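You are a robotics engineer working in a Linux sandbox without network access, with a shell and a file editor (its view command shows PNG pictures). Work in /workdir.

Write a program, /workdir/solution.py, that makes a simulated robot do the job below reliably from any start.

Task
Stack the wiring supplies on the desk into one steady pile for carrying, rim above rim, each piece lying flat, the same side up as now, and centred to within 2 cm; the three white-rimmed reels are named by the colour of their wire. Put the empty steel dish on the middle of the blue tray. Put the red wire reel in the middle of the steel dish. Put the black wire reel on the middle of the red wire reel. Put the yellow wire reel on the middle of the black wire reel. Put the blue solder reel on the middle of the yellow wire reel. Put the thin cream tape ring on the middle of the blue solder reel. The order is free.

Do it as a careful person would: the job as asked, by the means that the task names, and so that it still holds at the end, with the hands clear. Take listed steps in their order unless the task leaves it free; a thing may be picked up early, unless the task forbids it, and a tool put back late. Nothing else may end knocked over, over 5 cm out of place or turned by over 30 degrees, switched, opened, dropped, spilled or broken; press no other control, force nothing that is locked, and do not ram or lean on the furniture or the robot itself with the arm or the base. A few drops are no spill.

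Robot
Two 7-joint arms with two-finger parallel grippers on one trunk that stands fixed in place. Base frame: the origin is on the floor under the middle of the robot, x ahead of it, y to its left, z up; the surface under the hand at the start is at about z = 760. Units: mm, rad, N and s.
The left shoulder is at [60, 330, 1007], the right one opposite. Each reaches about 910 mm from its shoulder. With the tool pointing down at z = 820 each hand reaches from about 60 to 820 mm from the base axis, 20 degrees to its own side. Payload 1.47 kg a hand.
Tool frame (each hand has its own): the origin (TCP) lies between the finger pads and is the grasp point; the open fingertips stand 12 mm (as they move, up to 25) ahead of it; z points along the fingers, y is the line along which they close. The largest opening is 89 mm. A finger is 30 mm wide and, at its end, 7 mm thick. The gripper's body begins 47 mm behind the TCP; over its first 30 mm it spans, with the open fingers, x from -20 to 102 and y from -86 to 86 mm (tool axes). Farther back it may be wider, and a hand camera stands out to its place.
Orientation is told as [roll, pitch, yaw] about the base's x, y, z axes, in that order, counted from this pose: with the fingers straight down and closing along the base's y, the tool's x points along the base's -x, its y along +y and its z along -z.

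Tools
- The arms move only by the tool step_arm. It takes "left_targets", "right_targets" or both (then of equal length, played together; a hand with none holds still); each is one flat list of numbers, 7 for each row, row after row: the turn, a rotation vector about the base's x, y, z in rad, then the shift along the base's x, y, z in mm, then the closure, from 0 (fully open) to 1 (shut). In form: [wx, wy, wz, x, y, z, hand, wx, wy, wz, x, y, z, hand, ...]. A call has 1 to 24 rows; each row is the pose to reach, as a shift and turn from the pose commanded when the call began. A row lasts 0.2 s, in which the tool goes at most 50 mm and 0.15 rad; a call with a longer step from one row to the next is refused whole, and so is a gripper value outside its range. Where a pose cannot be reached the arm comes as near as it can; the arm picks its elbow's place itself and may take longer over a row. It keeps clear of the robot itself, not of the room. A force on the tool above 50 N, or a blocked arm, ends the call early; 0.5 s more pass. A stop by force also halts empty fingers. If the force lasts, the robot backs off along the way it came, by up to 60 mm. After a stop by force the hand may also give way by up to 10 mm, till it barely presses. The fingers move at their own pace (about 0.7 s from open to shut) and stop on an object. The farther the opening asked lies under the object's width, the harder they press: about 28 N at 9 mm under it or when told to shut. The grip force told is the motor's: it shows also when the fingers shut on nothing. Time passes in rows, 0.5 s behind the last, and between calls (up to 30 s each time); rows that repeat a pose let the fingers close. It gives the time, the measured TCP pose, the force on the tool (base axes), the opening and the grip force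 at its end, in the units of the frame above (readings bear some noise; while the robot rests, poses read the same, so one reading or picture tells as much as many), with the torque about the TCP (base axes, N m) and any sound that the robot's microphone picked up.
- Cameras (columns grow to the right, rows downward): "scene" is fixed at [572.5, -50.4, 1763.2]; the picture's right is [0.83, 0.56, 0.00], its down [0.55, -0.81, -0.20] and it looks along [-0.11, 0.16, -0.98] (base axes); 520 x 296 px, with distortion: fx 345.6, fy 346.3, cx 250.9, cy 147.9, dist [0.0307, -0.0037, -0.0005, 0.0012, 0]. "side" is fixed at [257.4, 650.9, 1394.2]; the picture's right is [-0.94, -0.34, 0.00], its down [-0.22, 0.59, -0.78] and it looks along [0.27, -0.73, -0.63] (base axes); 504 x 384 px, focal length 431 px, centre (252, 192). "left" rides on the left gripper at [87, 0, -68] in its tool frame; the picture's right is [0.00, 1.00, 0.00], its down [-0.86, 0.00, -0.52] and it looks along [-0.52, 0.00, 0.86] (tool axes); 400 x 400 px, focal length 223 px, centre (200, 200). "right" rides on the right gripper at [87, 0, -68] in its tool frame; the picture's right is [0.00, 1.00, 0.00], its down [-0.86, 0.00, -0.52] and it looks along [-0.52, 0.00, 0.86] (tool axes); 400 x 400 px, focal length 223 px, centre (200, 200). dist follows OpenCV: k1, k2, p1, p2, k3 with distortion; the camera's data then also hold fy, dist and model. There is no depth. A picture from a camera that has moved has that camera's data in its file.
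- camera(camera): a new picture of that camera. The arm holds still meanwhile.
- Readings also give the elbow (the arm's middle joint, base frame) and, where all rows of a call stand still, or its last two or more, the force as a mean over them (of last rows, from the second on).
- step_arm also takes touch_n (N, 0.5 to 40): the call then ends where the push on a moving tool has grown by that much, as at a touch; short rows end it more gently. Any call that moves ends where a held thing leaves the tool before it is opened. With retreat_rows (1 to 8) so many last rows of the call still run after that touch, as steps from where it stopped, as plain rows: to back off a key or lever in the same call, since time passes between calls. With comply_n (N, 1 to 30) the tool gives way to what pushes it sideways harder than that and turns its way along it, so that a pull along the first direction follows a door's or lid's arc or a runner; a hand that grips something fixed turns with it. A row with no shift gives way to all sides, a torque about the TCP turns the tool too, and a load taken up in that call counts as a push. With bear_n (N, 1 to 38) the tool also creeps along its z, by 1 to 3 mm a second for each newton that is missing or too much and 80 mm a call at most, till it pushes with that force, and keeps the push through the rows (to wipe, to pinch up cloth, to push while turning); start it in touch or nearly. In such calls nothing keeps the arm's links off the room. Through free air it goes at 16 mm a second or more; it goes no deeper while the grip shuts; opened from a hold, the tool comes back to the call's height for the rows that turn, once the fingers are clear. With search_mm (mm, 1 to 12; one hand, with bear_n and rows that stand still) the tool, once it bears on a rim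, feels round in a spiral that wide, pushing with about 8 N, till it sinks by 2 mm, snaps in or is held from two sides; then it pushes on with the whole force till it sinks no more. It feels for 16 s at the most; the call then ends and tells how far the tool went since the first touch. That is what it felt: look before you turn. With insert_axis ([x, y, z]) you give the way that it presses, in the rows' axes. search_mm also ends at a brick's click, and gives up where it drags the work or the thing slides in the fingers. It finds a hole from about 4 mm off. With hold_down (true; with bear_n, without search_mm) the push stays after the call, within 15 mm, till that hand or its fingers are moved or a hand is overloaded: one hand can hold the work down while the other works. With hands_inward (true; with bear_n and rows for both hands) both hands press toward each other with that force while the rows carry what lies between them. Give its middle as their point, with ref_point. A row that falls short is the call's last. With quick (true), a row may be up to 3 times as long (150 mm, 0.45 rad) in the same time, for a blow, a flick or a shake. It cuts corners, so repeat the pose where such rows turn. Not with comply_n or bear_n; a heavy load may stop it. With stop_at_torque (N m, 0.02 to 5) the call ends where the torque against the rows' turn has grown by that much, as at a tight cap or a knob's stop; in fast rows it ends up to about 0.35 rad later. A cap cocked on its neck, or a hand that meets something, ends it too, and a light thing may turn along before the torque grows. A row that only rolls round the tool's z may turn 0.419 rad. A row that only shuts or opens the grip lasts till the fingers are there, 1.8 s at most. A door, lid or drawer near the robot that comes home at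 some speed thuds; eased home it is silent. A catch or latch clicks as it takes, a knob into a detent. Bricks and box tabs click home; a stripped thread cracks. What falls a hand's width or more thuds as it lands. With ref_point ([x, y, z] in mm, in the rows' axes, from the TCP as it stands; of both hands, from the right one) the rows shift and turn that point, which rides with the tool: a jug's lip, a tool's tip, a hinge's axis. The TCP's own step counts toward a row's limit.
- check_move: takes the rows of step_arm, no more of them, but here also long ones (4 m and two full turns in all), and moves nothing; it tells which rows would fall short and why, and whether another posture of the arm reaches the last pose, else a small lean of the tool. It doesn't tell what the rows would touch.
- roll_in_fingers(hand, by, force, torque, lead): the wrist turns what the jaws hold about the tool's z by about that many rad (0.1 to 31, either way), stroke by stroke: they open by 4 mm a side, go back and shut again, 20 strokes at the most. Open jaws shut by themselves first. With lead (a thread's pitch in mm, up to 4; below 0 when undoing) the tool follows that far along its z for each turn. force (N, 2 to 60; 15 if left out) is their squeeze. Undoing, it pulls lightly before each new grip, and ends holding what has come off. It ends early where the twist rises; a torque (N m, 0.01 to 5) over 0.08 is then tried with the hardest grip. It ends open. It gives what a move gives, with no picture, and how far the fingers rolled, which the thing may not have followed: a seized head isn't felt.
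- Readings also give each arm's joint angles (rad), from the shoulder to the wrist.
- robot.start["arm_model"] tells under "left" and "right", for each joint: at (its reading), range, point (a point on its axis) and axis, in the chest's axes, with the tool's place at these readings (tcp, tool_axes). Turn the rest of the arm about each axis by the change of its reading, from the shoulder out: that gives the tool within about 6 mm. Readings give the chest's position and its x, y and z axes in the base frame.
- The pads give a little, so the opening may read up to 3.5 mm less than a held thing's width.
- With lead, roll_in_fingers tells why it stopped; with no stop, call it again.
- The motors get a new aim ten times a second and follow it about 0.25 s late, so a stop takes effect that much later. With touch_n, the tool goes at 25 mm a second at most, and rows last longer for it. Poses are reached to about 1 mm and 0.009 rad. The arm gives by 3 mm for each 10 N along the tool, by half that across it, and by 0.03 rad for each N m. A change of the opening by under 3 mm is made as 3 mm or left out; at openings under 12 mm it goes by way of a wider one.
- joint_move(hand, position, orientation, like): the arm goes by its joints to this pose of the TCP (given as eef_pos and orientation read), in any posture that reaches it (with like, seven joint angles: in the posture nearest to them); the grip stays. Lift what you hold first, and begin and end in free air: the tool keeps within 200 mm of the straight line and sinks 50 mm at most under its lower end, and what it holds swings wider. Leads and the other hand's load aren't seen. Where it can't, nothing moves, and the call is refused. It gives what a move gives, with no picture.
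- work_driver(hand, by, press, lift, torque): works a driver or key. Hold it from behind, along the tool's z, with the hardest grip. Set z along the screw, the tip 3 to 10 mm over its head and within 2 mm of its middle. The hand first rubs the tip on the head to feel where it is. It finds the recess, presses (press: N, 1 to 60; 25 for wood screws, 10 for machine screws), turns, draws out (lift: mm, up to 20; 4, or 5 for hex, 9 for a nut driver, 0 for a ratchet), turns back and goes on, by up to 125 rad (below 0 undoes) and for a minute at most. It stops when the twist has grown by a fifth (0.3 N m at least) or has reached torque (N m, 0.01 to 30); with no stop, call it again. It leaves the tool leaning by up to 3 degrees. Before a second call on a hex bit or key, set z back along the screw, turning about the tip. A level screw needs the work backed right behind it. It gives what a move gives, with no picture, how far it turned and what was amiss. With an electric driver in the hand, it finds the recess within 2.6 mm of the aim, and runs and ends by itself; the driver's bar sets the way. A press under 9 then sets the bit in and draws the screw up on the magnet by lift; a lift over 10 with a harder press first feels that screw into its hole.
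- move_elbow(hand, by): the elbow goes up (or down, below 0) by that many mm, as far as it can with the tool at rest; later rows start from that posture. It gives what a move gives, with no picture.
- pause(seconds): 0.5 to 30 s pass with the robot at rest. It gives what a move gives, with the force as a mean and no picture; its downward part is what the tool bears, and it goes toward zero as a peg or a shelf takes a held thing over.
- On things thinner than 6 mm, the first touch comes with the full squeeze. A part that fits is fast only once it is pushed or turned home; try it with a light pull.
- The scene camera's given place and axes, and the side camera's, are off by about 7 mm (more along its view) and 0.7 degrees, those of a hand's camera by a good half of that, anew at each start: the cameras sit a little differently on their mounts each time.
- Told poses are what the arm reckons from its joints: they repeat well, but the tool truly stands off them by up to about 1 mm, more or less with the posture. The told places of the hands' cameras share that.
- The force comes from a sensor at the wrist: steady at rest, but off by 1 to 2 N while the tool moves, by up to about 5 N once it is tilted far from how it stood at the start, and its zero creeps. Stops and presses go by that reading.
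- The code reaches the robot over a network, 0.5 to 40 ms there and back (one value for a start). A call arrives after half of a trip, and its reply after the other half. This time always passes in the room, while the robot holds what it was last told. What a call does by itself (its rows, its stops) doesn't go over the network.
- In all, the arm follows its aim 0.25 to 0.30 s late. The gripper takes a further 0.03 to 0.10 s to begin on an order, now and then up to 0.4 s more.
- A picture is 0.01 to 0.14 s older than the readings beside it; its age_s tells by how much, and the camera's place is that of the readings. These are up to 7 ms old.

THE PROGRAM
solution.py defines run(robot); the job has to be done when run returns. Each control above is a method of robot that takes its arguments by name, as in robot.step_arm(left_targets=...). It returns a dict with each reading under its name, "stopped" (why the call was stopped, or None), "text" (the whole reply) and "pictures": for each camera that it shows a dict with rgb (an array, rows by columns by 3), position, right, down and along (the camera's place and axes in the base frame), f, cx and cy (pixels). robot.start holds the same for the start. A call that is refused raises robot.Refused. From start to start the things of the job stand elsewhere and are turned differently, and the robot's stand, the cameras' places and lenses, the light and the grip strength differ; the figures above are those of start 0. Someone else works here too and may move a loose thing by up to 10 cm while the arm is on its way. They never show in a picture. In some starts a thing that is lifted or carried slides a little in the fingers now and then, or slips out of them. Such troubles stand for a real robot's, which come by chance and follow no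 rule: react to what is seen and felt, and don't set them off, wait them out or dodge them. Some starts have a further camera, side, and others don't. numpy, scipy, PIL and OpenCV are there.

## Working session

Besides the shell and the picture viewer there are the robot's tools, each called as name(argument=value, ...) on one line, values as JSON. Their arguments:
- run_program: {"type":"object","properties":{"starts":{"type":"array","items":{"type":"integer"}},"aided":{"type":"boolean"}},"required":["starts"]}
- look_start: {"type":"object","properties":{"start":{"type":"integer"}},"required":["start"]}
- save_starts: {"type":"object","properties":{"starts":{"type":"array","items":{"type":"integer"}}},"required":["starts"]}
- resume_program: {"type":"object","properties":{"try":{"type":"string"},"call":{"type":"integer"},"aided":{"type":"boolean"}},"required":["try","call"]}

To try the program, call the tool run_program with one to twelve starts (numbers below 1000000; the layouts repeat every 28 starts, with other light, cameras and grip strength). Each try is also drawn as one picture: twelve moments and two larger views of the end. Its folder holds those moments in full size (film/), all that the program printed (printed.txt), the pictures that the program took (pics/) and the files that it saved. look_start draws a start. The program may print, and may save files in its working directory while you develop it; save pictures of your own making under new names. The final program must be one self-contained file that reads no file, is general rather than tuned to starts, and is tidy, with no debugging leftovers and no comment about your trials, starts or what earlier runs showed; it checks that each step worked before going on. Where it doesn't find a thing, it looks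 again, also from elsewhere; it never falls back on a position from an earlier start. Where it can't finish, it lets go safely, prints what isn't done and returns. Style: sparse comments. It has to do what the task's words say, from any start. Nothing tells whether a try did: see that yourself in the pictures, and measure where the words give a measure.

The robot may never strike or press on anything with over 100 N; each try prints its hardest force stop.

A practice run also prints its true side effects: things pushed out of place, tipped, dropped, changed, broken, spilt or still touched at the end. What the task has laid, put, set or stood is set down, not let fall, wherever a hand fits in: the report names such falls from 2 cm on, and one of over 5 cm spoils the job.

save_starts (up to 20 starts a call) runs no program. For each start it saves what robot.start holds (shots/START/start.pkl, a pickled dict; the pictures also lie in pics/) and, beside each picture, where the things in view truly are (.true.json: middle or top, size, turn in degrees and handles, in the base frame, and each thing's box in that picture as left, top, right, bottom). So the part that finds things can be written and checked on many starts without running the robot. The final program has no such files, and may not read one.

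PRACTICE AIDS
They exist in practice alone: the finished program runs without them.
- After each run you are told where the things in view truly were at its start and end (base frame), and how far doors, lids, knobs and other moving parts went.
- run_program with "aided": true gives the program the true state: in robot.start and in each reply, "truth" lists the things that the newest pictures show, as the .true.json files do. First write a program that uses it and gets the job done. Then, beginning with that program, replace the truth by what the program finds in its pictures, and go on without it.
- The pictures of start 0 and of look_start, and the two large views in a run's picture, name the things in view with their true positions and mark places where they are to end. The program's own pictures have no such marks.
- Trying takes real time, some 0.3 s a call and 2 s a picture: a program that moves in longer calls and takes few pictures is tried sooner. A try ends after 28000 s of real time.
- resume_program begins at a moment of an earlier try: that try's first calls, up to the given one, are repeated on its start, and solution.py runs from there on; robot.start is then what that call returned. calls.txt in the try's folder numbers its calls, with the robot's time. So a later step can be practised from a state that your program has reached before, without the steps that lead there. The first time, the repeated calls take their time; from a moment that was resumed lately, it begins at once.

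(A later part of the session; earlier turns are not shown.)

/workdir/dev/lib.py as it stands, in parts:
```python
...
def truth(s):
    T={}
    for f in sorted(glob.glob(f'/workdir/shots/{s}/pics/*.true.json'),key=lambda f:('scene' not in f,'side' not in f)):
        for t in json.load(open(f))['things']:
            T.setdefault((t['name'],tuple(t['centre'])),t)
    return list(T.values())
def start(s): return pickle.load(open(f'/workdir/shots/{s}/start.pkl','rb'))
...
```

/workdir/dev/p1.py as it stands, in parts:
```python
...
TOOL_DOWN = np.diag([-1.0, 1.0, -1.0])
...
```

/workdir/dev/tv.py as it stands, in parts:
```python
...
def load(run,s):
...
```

```bash
cd /workdir; cat dev/base2.py; cat dev/tv.py; cat dev/st1.py; cat dev/lib.py; cat dev/v3.py
```

```text
import numpy as np, pickle, time
from scipy.spatial.transform import Rotation as Rot
R0=np.diag([-1.,1,-1])
def rv(v): return Rot.from_rotvec(v).as_matrix()
def ori(yaw=0,lean=0): return rv([0,0,np.radians(yaw)])@rv([0,-np.radians(lean),0])@R0
def ext(w): return 12+np.sqrt(55**2-(w/2-8.93)**2)-42.04
class B:
    def __init__(s,robot):
        s.r=robot; s.s=dict(robot.start); s.g={'left':0.,'right':0.}; s.log=[]; s.a={'left':(0.,0.),'right':(0.,0.)}
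    def up(s,x):
        s.s.update(x); s.last=x; return x
    def pose(s,h):
        return np.array(s.s[h+'_eef_pos']),Rot.from_euler('xyz',s.s[h+'_orientation']).as_matrix()@R0
    def move(s,h,p=None,yaw=None,lean=None,w=None,step=40,hold=0,q=False,**k):
        p0,r0=s.pose(h)
        p=p0 if p is None else np.array(p,float)
        a0=np.array(s.a[h]); a1=np.array([a0[0] if yaw is None else yaw,a0[1] if lean is None else lean]); s.a[h]=a1
        if w is not None: s.g[h]=float(np.clip(1-w/88.9,0,1))
        n=int(max(1,np.ceil(np.linalg.norm(p-p0)/step),np.ceil(np.radians(np.linalg.norm(a1-a0))/.125)))
        way=[(p0+(p-p0)*min(i,n)/n,ori(*(a0+(a1-a0)*min(i,n)/n))) for i in range(1,n+1+hold)]
        for j in range(0,len(way),24):
            if j: p0,r0=way[j-1]
            rows=[[*Rot.from_matrix(R@r0.T).as_rotvec(),*(P-p0),s.g[h]] for P,R in way[j:j+24]]
            x=s.up(s.r.step_arm(**{h+'_targets':[float(v) for r in rows for v in r]},**k))
            if x['stopped']: break
        p1,r1=s.pose(h)
        if not q or x['stopped'] or np.linalg.norm(p1-p)>2: print(h[0],'t',x['clock'],p1,'err',(p1-p).round(1),'%.3f'%np.linalg.norm(Rot.from_matrix(r1@ori(*a1).T).as_rotvec()),'w',x[h+'_width'],x[h+'_grip_force'],'F',x[h+'_contact_force'],'elb',np.round(x[h+'_elbow']),'q7',x[h+'_joint angles'][6],(x['stopped'] or '')[:70],[k for k in x if 'sound' in k or 'hear' in k])
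        return x
    def pic(s,c,tag=''):
        x=s.up(s.r.camera(camera=c)); s.log.append((tag,c,dict(s.s))); return x['pictures'][c]
    def save(s): pickle.dump(s.log,open('log.pkl','wb'))
import sys,time
from lib import *
exec(open('p1.py').read()+open('p2.py').read())
def mk(x,c,mount=None):
    return View(x['pictures'][c],np.array(x[c+'_eef_pos']),Rotation.from_euler('xyz',x[c+'_orientation']).as_matrix()@TOOL_DOWN,x[c+'_width'],mount)
def tr(s):
    T=truth(s%28); g=lambda n:[t for t in T if t['name']==n]
    return dict(zip(ORDER,g('parts tray')+g('steel dish')+g('wire reel')+g('solder reel')+g('tape roll')))
def load(run,s):
    L=pickle.load(open(f'../runs/{run}_start{s}/log.pkl','rb'))
    V={'left':[],'right':[]}; S=[]
    for t,c,x in L:
        if t in('survey','scan'): v=mk(x,c); V[c].append(v); v.tag=t
    M=solve_mounts(V)
    for h in V:
        for v in V[h]: v.calibrate(M[h])
    return V,M,L
if __name__=='__main__':
  cols={p:[] for p in REELS}
  for s in (0,1,11,18,25,5,6,13,21,10,16,20):
    t0=time.time(); V,M,L=load('006',s); T=tr(s)
    print('==',s,*[np.r_[m[:3],m[3:]*1000].round(1) for m in M.values()],'%.1fs'%(time.time()-t0))
    out=[]
    for P in (TRAY,DISH,RED,SOLDER,TAPE):
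        E=[];F=[];Q=[]
        for i,v in enumerate(V['right']+V['left']):
            for d in detect(v,P,DESK+P.height):
                c=[q for q in ORDER if q.kind==P.kind]; q=min(c,key=lambda q:gap(T[q]['centre'],d.top)); e=gap(T[q]['centre'],d.top)
                if e<10:
                    E.append(e); Q.append(d.quality)
                    if P==RED and wire_colour(v,d) is not None: cols[q].append(wire_colour(v,d))
                else: F.append((i,*d.top[:2].round().tolist(),round(d.quality,2)))
        out.append('%s n%d e%.1f/%.1f q%.2f %s'%(P.kind,len(E),np.median(E) if E else -1,max(E+[-1]),np.median(Q) if Q else 0,F or ''))
    print(' | '.join(out),'%.1fs'%(time.time()-t0))
  for p,c in cols.items(): c=np.array(c); print(p.name,len(c),c.mean(0).round(2),c.min(0).round(2),c.max(0).round(2))
from lib import *
import time
L=pickle.load(open('../runs/005_start7/log.pkl','rb'))
P=[x['pictures'][c] for t,c,x in L if t=='far']
def handmask(p):
    m=np.ones((400,400),np.uint8)
    m[368:]=0
    for s in(-1,1):
        pts=np.array([[200+s*65,275],[200+s*85,228],[200+s*135,228],[200+s*200,320],[200+s*200,400],[200+s*95,400]])
        cv2.fillPoly(m,[pts],0)
    return m
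def stereo(ref,others,near=130,far=620,n=110):
    def prep(p):
        g=np.sqrt(p['rgb'].astype(np.float32).mean(2)+4)
        return cv2.GaussianBlur(g,(0,0),.7)
    def K(p): return np.array([[p['f'],0,p['cx']-.5],[0,p['f'],p['cy']-.5],[0,0,1]])
    def Rm(p): return np.array([p['right'],p['down'],p['along']])
    box=lambda a:cv2.blur(a,(7,7))
    a=prep(ref); ma=box(a); va=box(a*a)-ma*ma
    inv=np.linspace(1/far,1/near,n)
    G=[prep(p) for p in others]; M=[handmask(p) for p in others]
    vol=np.zeros((n,400,400),np.float32)
    for i,d in enumerate(inv):
        sc=[]
        for p,g,m in zip(others,G,M):
            H=K(p)@(Rm(p)@Rm(ref).T+np.outer(Rm(p)@(ref['position']-p['position']),[0,0,d]))@np.linalg.inv(K(ref))
            b=cv2.warpPerspective(g,H,(400,400),flags=cv2.INTER_LINEAR|cv2.WARP_INVERSE_MAP)
            ok=cv2.warpPerspective(m,H,(400,400),flags=cv2.INTER_NEAREST|cv2.WARP_INVERSE_MAP)
            mb=box(b); vb=box(b*b)-mb*mb
            sc.append((2*(box(a*b)-ma*mb)/(va+vb+.004)-.15*np.abs(ma-mb))*ok)
        sc=np.sort(np.array(sc),0)
        vol[i]=sc[-3:].mean(0)
    k=vol.argmax(0); best=vol.max(0)
    v,u=np.mgrid[:400,:400]
    rays=np.stack([(u+.5-ref['cx'])/ref['f'],(v+.5-ref['cy'])/ref['f'],u*0+1.],-1)@Rm(ref)
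    return ref['position']+rays/inv[k][...,None],best*handmask(ref)
t=time.time()
X,b=stereo(P[2],[P[i] for i in(0,1,3,4,5)])
print(time.time()-t)
ok=b>.65
hm=cv2.applyColorMap(np.clip((X[...,2]-740)/220*255,0,255).astype(np.uint8),cv2.COLORMAP_JET)*ok[...,None]
Q=X[ok]
side=np.zeros((400,600,3),np.uint8); top=np.zeros((400,500,3),np.uint8)
col=cv2.applyColorMap(np.clip((Q[:,2:]-740)/220*255,0,255).astype(np.uint8),cv2.COLORMAP_JET)[:,0]
o=np.argsort(Q[:,2]); Q=Q[o]; col=col[o]
i=(1100-Q[:,2]).astype(int); j=(Q[:,0]-500).astype(int); m=(i>=0)&(i<400)&(j>=0)&(j<600); side[i[m],j[m]]=col[m]
i=(950-Q[:,0]).astype(int); j=(500-Q[:,1]).astype(int); m=(i>=0)&(i<400)&(j>=0)&(j<500); top[i[m],j[m]]=col[m]
for x in range(500,1100,100): cv2.putText(side,'|%d'%x,(x-502,395),0,.4,(255,255,255))
for z in range(750,1100,50): cv2.putText(side,'-%d'%z,(0,1100-z+4),0,.4,(255,255,255))
for x in range(600,950,50): cv2.putText(top,'-%d'%x,(0,950-x+4),0,.4,(255,255,255))
for y in range(100,500,100): cv2.putText(top,'|%d'%y,(500-y-2,395),0,.4,(255,255,255))
cv2.imwrite('o.png',np.hstack([(np.sqrt(P[2]['rgb'][:,:,::-1]/255)*255).astype(np.uint8),hm,side,top]))
import json,pickle,glob,sys,os
import numpy as np, cv2
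from scipy.spatial.transform import Rotation as Rot
def truth(s):
    T={}
    for f in sorted(glob.glob(f'/workdir/shots/{s}/pics/*.true.json'),key=lambda f:('scene' not in f,'side' not in f)):
        for t in json.load(open(f))['things']:
            T.setdefault((t['name'],tuple(t['centre'])),t)
    return list(T.values())
def start(s): return pickle.load(open(f'/workdir/shots/{s}/start.pkl','rb'))
def project(p,P):
    d=np.asarray(P,float)-p['position']
    z=d@p['along']; x=d@p['right']/z; y=d@p['down']/z
    if 'dist' in p:
        k1,k2,p1,p2,k3=p['dist']; r=x*x+y*y; g=1+k1*r+k2*r*r+k3*r**3
        x,y=x*g+2*p1*x*y+p2*(r+2*x*x), y*g+p1*(r+2*y*y)+2*p2*x*y
    return np.stack([p['f']*x+p['cx'],p.get('fy',p['f'])*y+p['cy']],-1)
def ray(p,u,v):
    return p['along']+(u-p['cx'])/p['f']*p['right']+(v-p['cy'])/p.get('fy',p['f'])*p['down']
def rect(p,z,x0,x1,y0,y1,res):
    X,Y=np.meshgrid(np.arange(x1,x0,-res),np.arange(y1,y0,-res),indexing='ij')
    uv=project(p,np.stack([X,Y,X*0+z],-1)).astype(np.float32)
    return cv2.remap(p['rgb'],uv[...,0]-.5,uv[...,1]-.5,cv2.INTER_CUBIC)
from lib import *
L=pickle.load(open(glob.glob(f'../runs/{sys.argv[1]}_*/log.pkl')[0],'rb'))
pat=sys.argv[2].split(','); cols=int(sys.argv[3]); sc=float(sys.argv[4])
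ims=[]
for i,(t,c,x) in enumerate(L):
    if any(p in t for p in pat) or str(i) in pat:
        im=cv2.resize(x['pictures'][c]['rgb'],(int(400*sc),int(400*sc)),interpolation=cv2.INTER_AREA if sc<1 else cv2.INTER_CUBIC); cv2.putText(im,f'{i} {t}',(3,14),0,.5,(255,255,0)); ims.append(im)
while len(ims)%cols: ims.append(ims[0]*0)
cv2.imwrite('o.png',np.vstack([np.hstack(ims[i:i+cols]) for i in range(0,len(ims),cols)])[:,:,::-1])
```

View /workdir/start0/pics/000_scene.png

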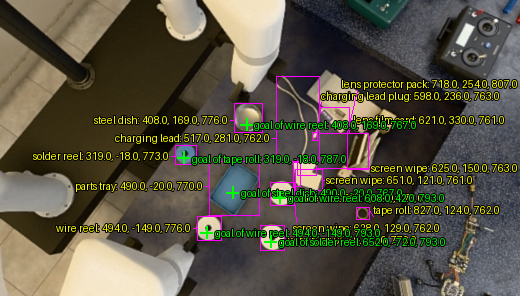

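```bash
cd /workdir/dev; sed -i 's#runs/{sys.argv\[1\]}_\*/log.pkl#runs/{sys.argv[1]}*/log.pkl#' v3.py; python3 v3.py 006_start11 survey 4 1.0; cat srch2.py; cat kin.py | head -40; tail -25 ../solution.py
```

```text
exec(open('srch.py').read().split('for s in (0,1,11')[0])
from scipy import ndimage as ni
def handpts(w):
    P=[]
    for b in boxes(w):
        g=np.meshgrid(*[np.linspace(b[2*i],b[2*i+1],int((b[2*i+1]-b[2*i])/12)+2) for i in range(3)],indexing='ij')
        q=np.stack(g,-1).reshape(-1,3); on=((q==b[0::2])|(q==b[1::2])).any(1); P.append(q[on])
    P.append([[38*np.cos(a),38*np.sin(a),z] for a in np.arange(0,6.28,.4) for z in range(-150,-290,-15)])
    return np.vstack(P)
Q=world([50,0]); lo=np.array([450,-150,750.]); V=np.ones((190,270,120),bool); i=np.round((Q-lo)/3).astype(int); i=i[((i>=0)&(i<V.shape)).all(1)]; V[tuple(i.T)]=0
D=ni.distance_transform_edt(V)*3
def cl(W):
    i=np.clip(np.round((W-lo)/3).astype(int),0,np.array(V.shape)-1); return D[i[...,0],i[...,1],i[...,2]].min(-1)
def search(tp,S,rolls,ws,lim=638):
    A=np.array([(y,l,r) for y in range(-180,180,5) for l in range(-70,45,5) for r in rolls])
    R=Rot.from_euler('ZYX',A*[1,-1,1],degrees=True).as_matrix()@R0
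    res=[]
    for w in ws:
        if len(rolls)==1: tip=np.array([[-15,0,ext(33)],[15,0,ext(33)]])
        else: tip=np.array([[a,b*(w/2+7),ext(w)] for a in(-15,15) for b in(-1,1)])
        T=np.einsum('nij,kj->nki',R,tip); T=T[np.arange(len(R)),T[:,:,2].argmin(1)]
        p=np.array([*tp,761])-T
        d=p-247*R[:,:,2]-S; a=(d*R[:,:,2]).sum(1); rr=d-a[:,None]*R[:,:,2]; r=np.linalg.norm(rr,axis=1); st=np.hypot(a,r-76)
        H=handpts(w)
        for k in np.nonzero(st<lim)[0]:
            W=p[k]+H@R[k].T
            c=min(cl(W),W[H[:,2]<-26,2].min()-760,cl((p[k]-247*R[k,:,2]-rr[k]/r[k]*np.array([[38],[76],[130]])))-48)
            res.append((round(c,1),w,*A[k],round(st[k])))
    return [tuple(float(v) for v in r) for r in sorted(res)[::-1][:4]]
if __name__=='__main__':
  for n,tp,S in (('1',(837,282),[60,330,1007]),('25',(844,242),[60,380,1007]),('11',(828,201),[60,280,1007])):
    print(n,'grasp',search(tp,np.array(S),[0],[44]))
    for dx in(0,-10): print(n,'touch',dx,search(np.array(tp)+[dx,0],np.array(S),range(-50,51,5),[0,45,89]))
from lib import *
R0=np.diag([-1.,1,-1])
def rv(v): return Rot.from_rotvec(v).as_matrix()
class Arm:
    def __init__(s,st,h):
        m=st['arm_model'][h]; o=np.array(st['chest position']); A=np.array(st['chest axes']).T
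        s.q0=np.array(m['at']); s.rng=np.array(m['range']); s.pt=np.array(m['point'])@A.T+o; s.ax=np.array(m['axis'])@A.T
        s.ax/=np.linalg.norm(s.ax,axis=1)[:,None]
        s.p=A@m['tcp']+o; s.R=A@np.array(m['tool_axes']).T
    def fk(s,q):
        R=np.eye(3); t=np.zeros(3); P=[];Ax=[]
        for i in range(7):
            P.append(R@s.pt[i]+t); Ax.append(R@s.ax[i])
            r=rv(s.ax[i]*(q[i]-s.q0[i])); t=t+R@(s.pt[i]-r@s.pt[i]); R=R@r
        return R@s.p+t,R@s.R,np.array(P),np.array(Ax)
    def ik(s,p,R,q,n=100):
        q=np.array(q,float)
        for _ in range(n):
            p1,R1,P,A=s.fk(q)
            e=np.r_[(p-p1)/300,Rot.from_matrix(R@R1.T).as_rotvec()]
            if np.linalg.norm(e)<1e-4: break
            J=np.r_[np.cross(A,p1-P).T/300,A.T]
            dq=J.T@np.linalg.solve(J@J.T+1e-3*np.eye(6),e)
            dq*=min(1,.3/np.abs(dq).max())
            q=np.clip(q+dq,s.rng[:,0]+.03,s.rng[:,1]-.03)
        return q,np.linalg.norm(e)*300
if __name__=='__main__':
    st=start(0)
    for h in('left','right'):
        a=Arm(st,h); p,R,P,A=a.fk(a.q0)
        print(h,np.linalg.norm(P[3]-P[1]),np.linalg.norm(P[5]-P[3]),P[5]-p)
        p,R,P,A=a.fk(np.zeros(7)); print(p.round(),P.round(),A.round(2))
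    a=Arm(st,'left')
    for tilt in (0,10,15,20,25,30,35,40,45):
        r=650
        q=a.q0
        while True:
            q,e=a.ik(np.array([60+r,330,785.]),rv([0,-np.radians(tilt),0])@R0,q)
            if e>1: break
            r+=3
        way=[(p0+(p-p0)*min(i,n)/n,ori(*(a0+(a1-a0)*min(i,n)/n))) for i in range(1,n+1+hold)]
        for j in range(0,len(way),24):
            if j: p0,r0=way[j-1]
            rows=[[*Rot.from_matrix(R@r0.T).as_rotvec(),*(P-p0),s.g[h]] for P,R in way[j:j+24]]
            x=s.up(s.r.step_arm(**{h+'_targets':[float(v) for r in rows for v in r]},**k))
            if x['stopped']: break
        p1,r1=s.pose(h)
        if not q or x['stopped'] or np.linalg.norm(p1-p)>2: print(h[0],'t',x['clock'],p1,'err',(p1-p).round(1),'%.3f'%np.linalg.norm(Rot.from_matrix(r1@ori(*a1).T).as_rotvec()),'w',x[h+'_width'],x[h+'_grip_force'],'F',x[h+'_contact_force'],'elb',np.round(x[h+'_elbow']),'q7',x[h+'_joint angles'][6],(x['stopped'] or '')[:70],[k for k in x if 'sound' in k or 'hear' in k])
        return x
    def pic(s,c,tag=''):
        x=s.up(s.r.camera(camera=c)); s.log.append((tag,c,dict(s.s))); return x['pictures'][c]
    def save(s): pickle.dump(s.log,open('log.pkl','wb'))
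def run(robot):
    b=B(robot)
    try: go(b,robot)
    finally: b.save()
def go(b,robot):
    b.move('left',[300,230,1080],yaw=10,q=1)
    for p,y in (([330,-150,1000],-10),([520,-150,980],-10),([500,-20,920],-90),([580,-120,920],-180)):
        b.move('right',p,yaw=y,q=1); b.pic('right','survey')
    b.move('right',[330,-450,1050],yaw=-60,q=1)
    for p,y in (([330,130,1000],10),([460,-40,920],10),([520,-100,920],90),([560,0,940],180)):
        b.move('left',p,yaw=y,q=1); b.pic('left','survey')
    for i in range(7):
        b.move('left',[635+55*(i%2),20+45*i,985],yaw=10,lean=12,q=1); b.pic('left','scan')
```

View /workdir/dev/o.png

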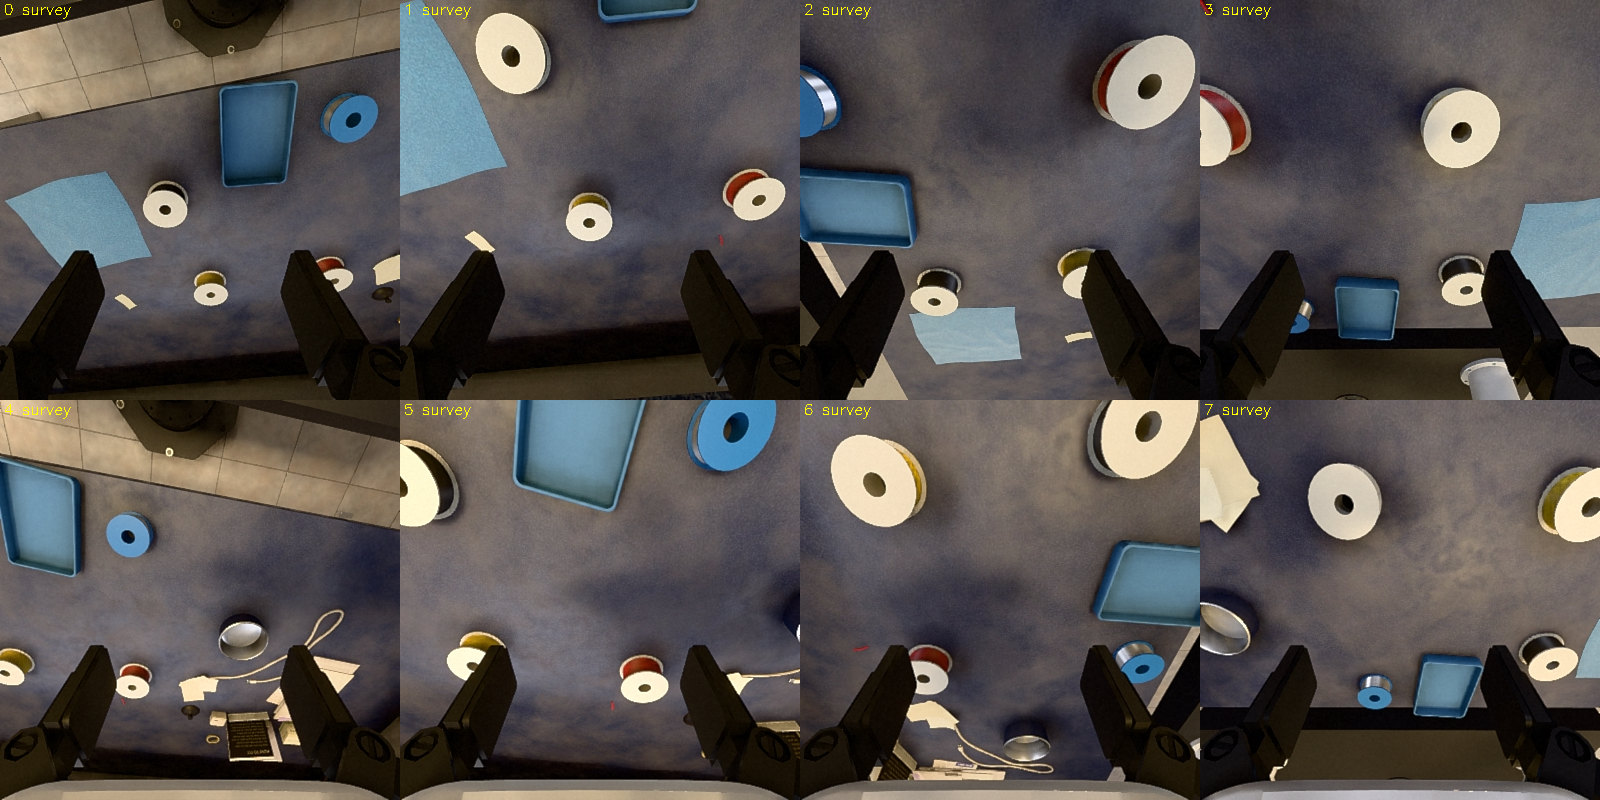

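```bash
cd /workdir/dev; python3 v3.py 005_start7 hover,lifted,support,over,check 6 0.7; cat srch.py | head -40; python3 - <<'E'
from lib import *
for s in range(28):
    T=truth(s); g=lambda n:[tuple(int(v) for v in t['centre'][:2]) for t in T if t['name']==n]
    print(s,g('parts tray'),g('steel dish'),g('wire reel'),g('solder reel'),g('tape roll'),g('lens protector pack'))
E
```

```text
from kin import *
def ori(yaw=0,lean=0): return rv([0,0,np.radians(yaw)])@rv([0,-np.radians(lean),0])@R0
def ext(w): return 12+np.sqrt(55**2-(w/2-8.93)**2)-42.04
def boxes(w):
    return np.array([[-16,16,-w/2-12,w/2+12,-25,ext(w)],[-14,14,-48-.45*w,48+.45*w,-85,-25],[-24,24,-52,52,-75,-45],[-31,31,-52,52,-110,-75],[-37,37,-49,49,-150,-110],
     [-58,-30,-18,18,-116,-80],[76,108,-18,18,-97,-63],[30,80,-8,8,-125,-88]])
def clear(p,R,w,Q):
    q=(Q-p)@R; B=boxes(w)
    d=np.maximum(np.maximum(B[None,:,0::2]-q[:,None],q[:,None]-B[None,:,1::2]),0)
    d=np.linalg.norm(d,axis=2).min(0)
    c=np.hypot(np.maximum(np.hypot(q[:,0],q[:,1])-38,0),np.maximum(np.maximum(q[:,2]+150,-285-q[:,2]),0)).min()
    return min(d.min(),c)
def plate(c,l,t,yaw,top):
    u=np.array([np.cos(np.radians(yaw)),np.sin(np.radians(yaw))]); v=np.array([-u[1],u[0]])
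    return [[*(c+a*u+b*v),z] for a in np.linspace(-l/2,l/2,int(l/6)+2) for b in np.linspace(-t/2,t/2,int(t/10)+2) for z in np.arange(top,765,-8)]
def world(off):
    Q=plate(np.array([668,254]),88,7,105,852)+plate(np.array([683,283]),80,3,94,846)+plate(np.array([700,270]),88,3,94,829)+plate(np.array([692,385]),55,42,90,797)+plate(np.array([684,192]),34,45,88,780)+plate(np.array([672,127]),30,30,0,780)
    Q+=[[810+dx,y,z] for y in range(-300,600,6) for dx,z in((0,903),(0,915),(0,928),(0,940),(20,903),(40,903),(60,903),(80,903))]
    Q+=[[x,445,z] for x in range(300,810,8) for z in(903,920,940)]
    return np.array(Q,float)+[*off,0]
def stretch(p,R,S):
    d=p-247*R[:,2]-S; a=d@R[:,2]; r=np.linalg.norm(d-a*R[:,2]); return np.hypot(a,r-76)
for s in (0,1,11,18,25,15,23,19,3,4,21,26,5,12,17,20):
    T=truth(s); tp=[t for t in T if t['name']=='tape roll'][0]['centre']; pk=[t for t in T if t['name']=='lens protector pack']
    off=np.array(pk[0]['centre'][:2])-[668,254] if pk else np.array([50,-50])
    Q=world(off); Q=Q[np.hypot(*(Q[:,:2]-tp[:2]).T)<260]
    out=[]
    for lim in (642,635,625):
      res=[]
      for sg in (1,-1):
        for lean in range(-40,41,5):
            for yaw in range(-180,180,10):
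                R=ori(yaw,lean); p=np.array([tp[0],tp[1],761])-R@[np.sign(lean)*15,0,ext(33)]
                if stretch(p,R,np.array([60,330*sg,1007]))>lim: continue
                c=min(clear(p+[0,0,dz],R,48,Q) for dz in(0,12))
                res.append((round(min(c,25)-.1*abs(lean),1),round(c),sg,yaw,lean))
      out.append(max(res)[1:] if res else None)
    print(s,tp,off,out)
0 [(490, -20)] [(408, 169)] [(608, 42), (494, -149), (652, -72)] [(319, -18)] [(827, 124)] [(718, 254)]
1 [(363, -223)] [(403, 223)] [(604, -1), (510, -190), (597, -160)] [(337, -48)] [(837, 282)] [(718, 254)]
2 [(287, -195)] [(286, 186)] [(554, -3), (445, -219), (554, -112)] [(268, -23)] [(743, 67)] [(668, 254)]
3 [(440, -20)] [(473, 198)] [(540, -30), (424, -192), (607, -128)] [(324, -62)] [(748, 63)] [(668, 254)]
4 [(440, -20)] [(407, 152)] [(573, -31), (336, -196), (560, -130)] [(315, -3)] [(723, 10)] [(668, 254)]
5 [(410, -72)] [(296, 144)] [(570, 0), (384, -199), (571, -111)] [(289, 14)] [(598, 208)] [(668, 254)]
6 [(401, -198)] [(460, 220)] [(683, -69), (556, -182), (653, -167)] [(358, 17)] [(546, 42)] [(768, 254)]
7 [(284, -139)] [(345, 237)] [(549, -23), (460, -190), (600, -167)] [(262, -9)] [(490, 99)] [(668, 254)]
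8 [(311, -182)] [(317, 195)] [(570, 0), (423, -217), (571, -168)] [(279, -13)] [(654, 21)] [(668, 254)]
9 [(330, -190)] [(422, 212)] [(588, 31), (491, -137), (606, -102)] [(283, -6)] [(438, 54)] [(668, 254)]
10 [(414, 57)] [(469, 208)] [(570, 0), (405, -185), (605, -137)] [(243, -1)] [(538, 70)] [(668, 254)]
11 [(339, -75)] [(474, 229)] [(620, 50), (414, -213), (618, -177)] [(333, 39)] [(828, 251)] [(718, 304)]
12 [(432, -21)] [(351, 247)] [(571, 20), (460, -140), (634, -99)] [(327, 44)] [(594, 244)] [(668, 304)]
13 [(440, -70)] [(321, 32)] [(538, -61), (463, -196), (637, -173)] [(341, -61)] [(498, 67)] [(668, 204)]
14 [(324, -233)] [(448, 176)] [(606, -31), (466, -262), (687, -218)] [(343, -66)] [(492, 31)] [(718, 204)]
15 [(329, -157)] [(448, 225)] [(551, -33), (471, -157), (560, -130)] [(301, -6)] [(782, 87)] [(668, 254)]
16 [(490, -70)] [(308, 209)] [(607, -77), (451, -245), (658, -228)] [(344, -179)] [(632, 143)] [(718, 204)]
17 [(440, -20)] [(380, 139)] [(552, 39), (390, -160), (595, -115)] [(341, 29)] [(588, 213)] [(668, 254)]
18 [(492, -74)] [(474, 218)] [(605, -35), (423, -203), (610, -130)] [(364, -68)] [(836, 6)] [(718, 254)]
19 [(430, 3)] [(398, 252)] [(563, -23), (425, -244), (589, -160)] [(323, -112)] [(754, 24)] [(668, 254)]
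20 [(490, 30)] [(357, 258)] [(603, 91), (510, -116), (658, -85)] [(355, -15)] [(648, 253)] [(718, 304)]
21 [(293, -247)] [(288, 220)] [(554, -111), (443, -289), (588, -233)] [(258, -104)] [(674, -51)] [(668, 154)]
22 [(429, -42)] [(388, 195)] [(547, 43), (419, -180), (628, -101)] [(286, -15)] [(458, 104)] [(668, 254)]
23 [(293, -177)] [(386, 153)] [(561, 27), (412, -180), (595, -114)] [(260, -5)] [(759, 35)] [(668, 254)]
24 [(435, 35)] [(299, 219)] [(592, 30), (445, -196), (637, -75)] [(310, -49)] [(426, 157)] [(668, 304)]
25 [(490, -70)] [(534, 134)] [(614, -15), (424, -220), (647, -154)] [(392, -111)] [(844, 192)] []
26 [(440, -20)] [(417, 136)] [(560, -6), (393, -185), (598, -138)] [(318, -38)] [(727, 103)] [(668, 254)]
27 [(440, -70)] [(279, 173)] [(570, -50), (455, -203), (637, -165)] [(337, -78)] [(448, 28)] [(668, 204)]
```

View /workdir/dev/o.png

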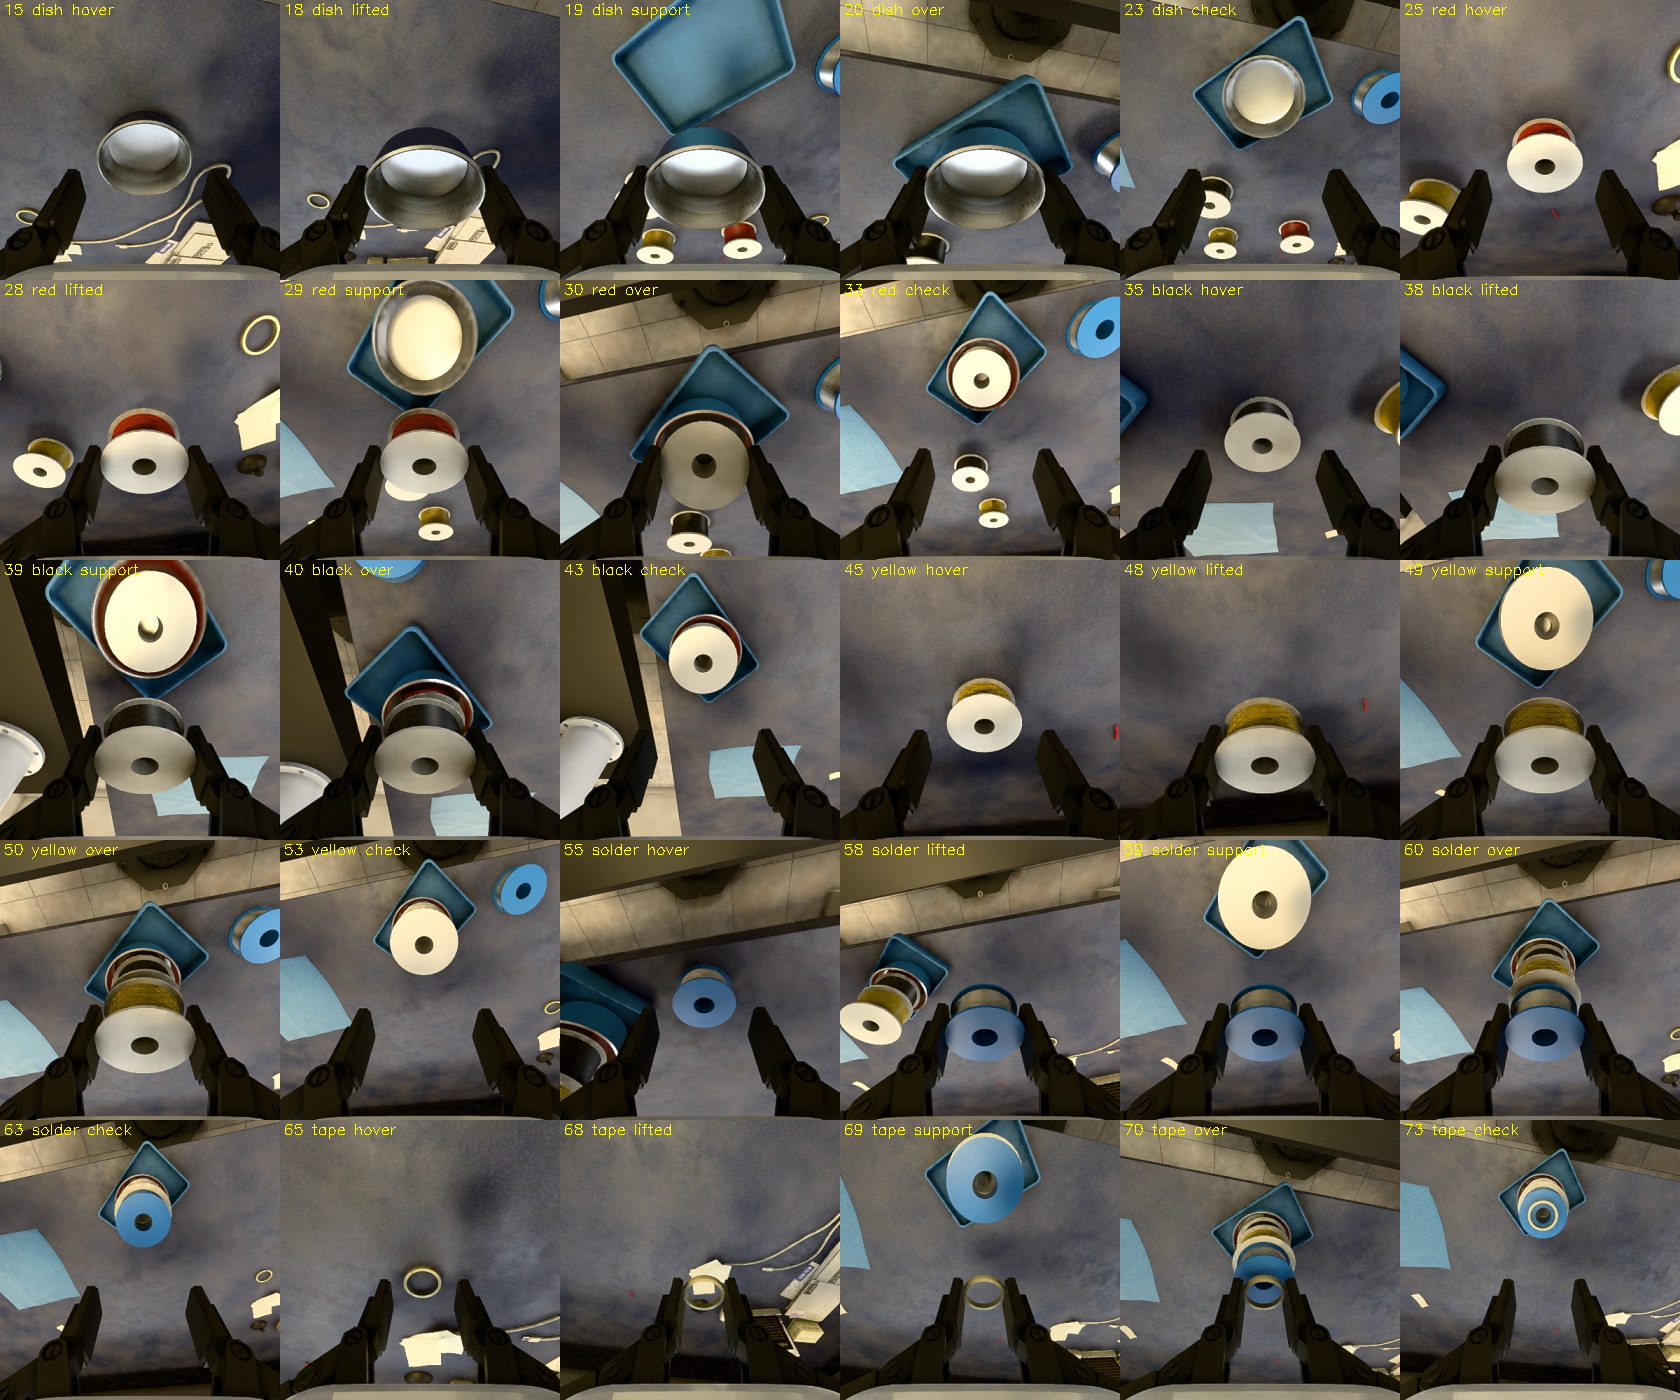

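```bash
cd /workdir/dev; cat > t1.py <<'E'
from tv import *
L=pickle.load(open('../runs/006_start11/log.pkl','rb'))
for t,c,x in L:
    p=x['pictures'][c]; R=Rotation.from_euler('xyz',x[c+'_orientation']).as_matrix()@TOOL_DOWN
    print(t,c,((p['position']-np.array(x[c+'_eef_pos']))@R).round(1),(np.array(p['along'])@R).round(4),p['age_s'],p['f'],p['cx'],p['cy'],'dist' in p)
print(p.keys()); print([k for k in x if 'arm_model'!=k])
for s in (0,1,5,9,33):
    st=start(s); p=st['pictures']['left']; print(s,p['f'],p['cx'],p['cy'],p['rgb'].shape,st['left_eef_pos'],st['right_eef_pos'],st['left_orientation'],st['right_orientation'],st['chest position'])
Z=np.array([start(s)['left_eef_pos']+start(s)['right_eef_pos'] if isinstance(start(s)['left_eef_pos'],list) else np.r_[start(s)['left_eef_pos'],start(s)['right_eef_pos']] for s in range(40)]); print(Z.min(0),Z.max(0))
E
python3 t1.py
```

```text
survey right [ 86.8   0.  -68.1] [-0.5165  0.0021  0.8563] 0.034 222.9 200.0 200.0 False
survey right [ 87.   -0.2 -68.4] [-0.5172  0.0021  0.8559] 0.026 222.9 200.0 200.0 False
survey right [ 86.8  -0.4 -68.2] [-0.5166  0.      0.8563] 0.039 222.9 200.0 200.0 False
survey right [ 86.4  -0.5 -68.4] [-0.5173 -0.0016  0.8558] 0.042 222.9 200.0 200.0 False
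survey left [ 88.1  -0.3 -67.5] [-5.185e-01  7.000e-04  8.551e-01] 0.046 222.9 200.0 200.0 False
survey left [ 87.8   0.1 -67.6] [-5.166e-01  5.000e-04  8.562e-01] 0.037 222.9 200.0 200.0 False
survey left [ 86.9   0.9 -67.7] [-0.5177  0.0011  0.8555] 0.033 222.9 200.0 200.0 False
survey left [ 85.4   0.2 -67.3] [-0.5175 -0.0013  0.8558] 0.026 222.9 200.0 200.0 False
scan left [ 88.   -0.1 -67.7] [-5.17e-01 -2.00e-04  8.56e-01] 0.047 222.9 200.0 200.0 False
scan left [ 88.2  -0.3 -67.6] [-0.5173  0.0013  0.8559] 0.043 222.9 200.0 200.0 False
scan left [ 88.3  -0.1 -68. ] [-5.177e-01 -2.000e-04  8.556e-01] 0.042 222.9 200.0 200.0 False
scan left [ 88.   -0.1 -67.8] [-0.5172  0.0019  0.8559] 0.041 222.9 200.0 200.0 False
scan left [ 87.8  -0.3 -67.9] [-0.5174  0.0015  0.8557] 0.022 222.9 200.0 200.0 False
scan left [ 87.9  -0.2 -68. ] [-5.172e-01 -5.000e-04  8.557e-01] 0.018 222.9 200.0 200.0 False
scan left [ 88.2  -0.2 -67.8] [-5.177e-01  8.000e-04  8.556e-01] 0.022 222.9 200.0 200.0 False
dict_keys(['position', 'right', 'down', 'along', 'f', 'cx', 'cy', 'age_s', 'rgb'])
['stopped', 'text', 'clock', 'left_eef_pos', 'left_orientation', 'left_contact_force', 'left_torque', 'left_width', 'left_grip_force', 'left_joint angles', 'left_elbow', 'right_eef_pos', 'right_orientation', 'right_contact_force', 'right_torque', 'right_width', 'right_grip_force', 'right_joint angles', 'right_elbow', 'chest position', 'chest axes', 'truth', 'pictures', "left joints allow a turn about the tool's z of", "right joints allow a turn about the tool's z of", 'taken']
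0 222.9 200.0 200.0 (400, 400, 3) [423.3, 186.8, 1063.2] [504.0, -232.9, 969.8] [0.0, 0.0, 0.0] [0.0, 0.0, 0.002] [-0.1, 0.0, 1007.0]
1 222.9 200.0 200.0 (400, 400, 3) [440.1, 143.1, 988.2] [433.1, -162.6, 1022.5] [0.0, 0.0, 0.0] [0.0, 0.0, 0.0] [-0.1, 0.2, 1006.8]
5 222.9 200.0 200.0 (400, 400, 3) [430.1, 171.2, 1034.9] [434.9, -158.3, 1037.7] [0.0, 0.0, 0.0] [0.0, 0.0, 0.002] [-0.1, 0.1, 1007.1]
9 222.9 200.0 200.0 (400, 400, 3) [459.7, 201.8, 981.1] [419.4, -194.5, 1072.4] [0.0, 0.0, 0.002] [-0.002, 0.0, 0.002] [0.0, -0.0, 1007.1]
33 222.9 200.0 200.0 (400, 400, 3) [440.5, 142.0, 1013.6] [401.3, -230.8, 1035.2] [0.0, 0.0, 0.0] [0.002, -0.002, 0.0] [0.1, -0.1, 1007.0]
[ 375.7   55.7  974.9  373.9 -307.5  969.8] [ 604.5  253.4 1073.8  581.6 -118.1 1078.5]
```

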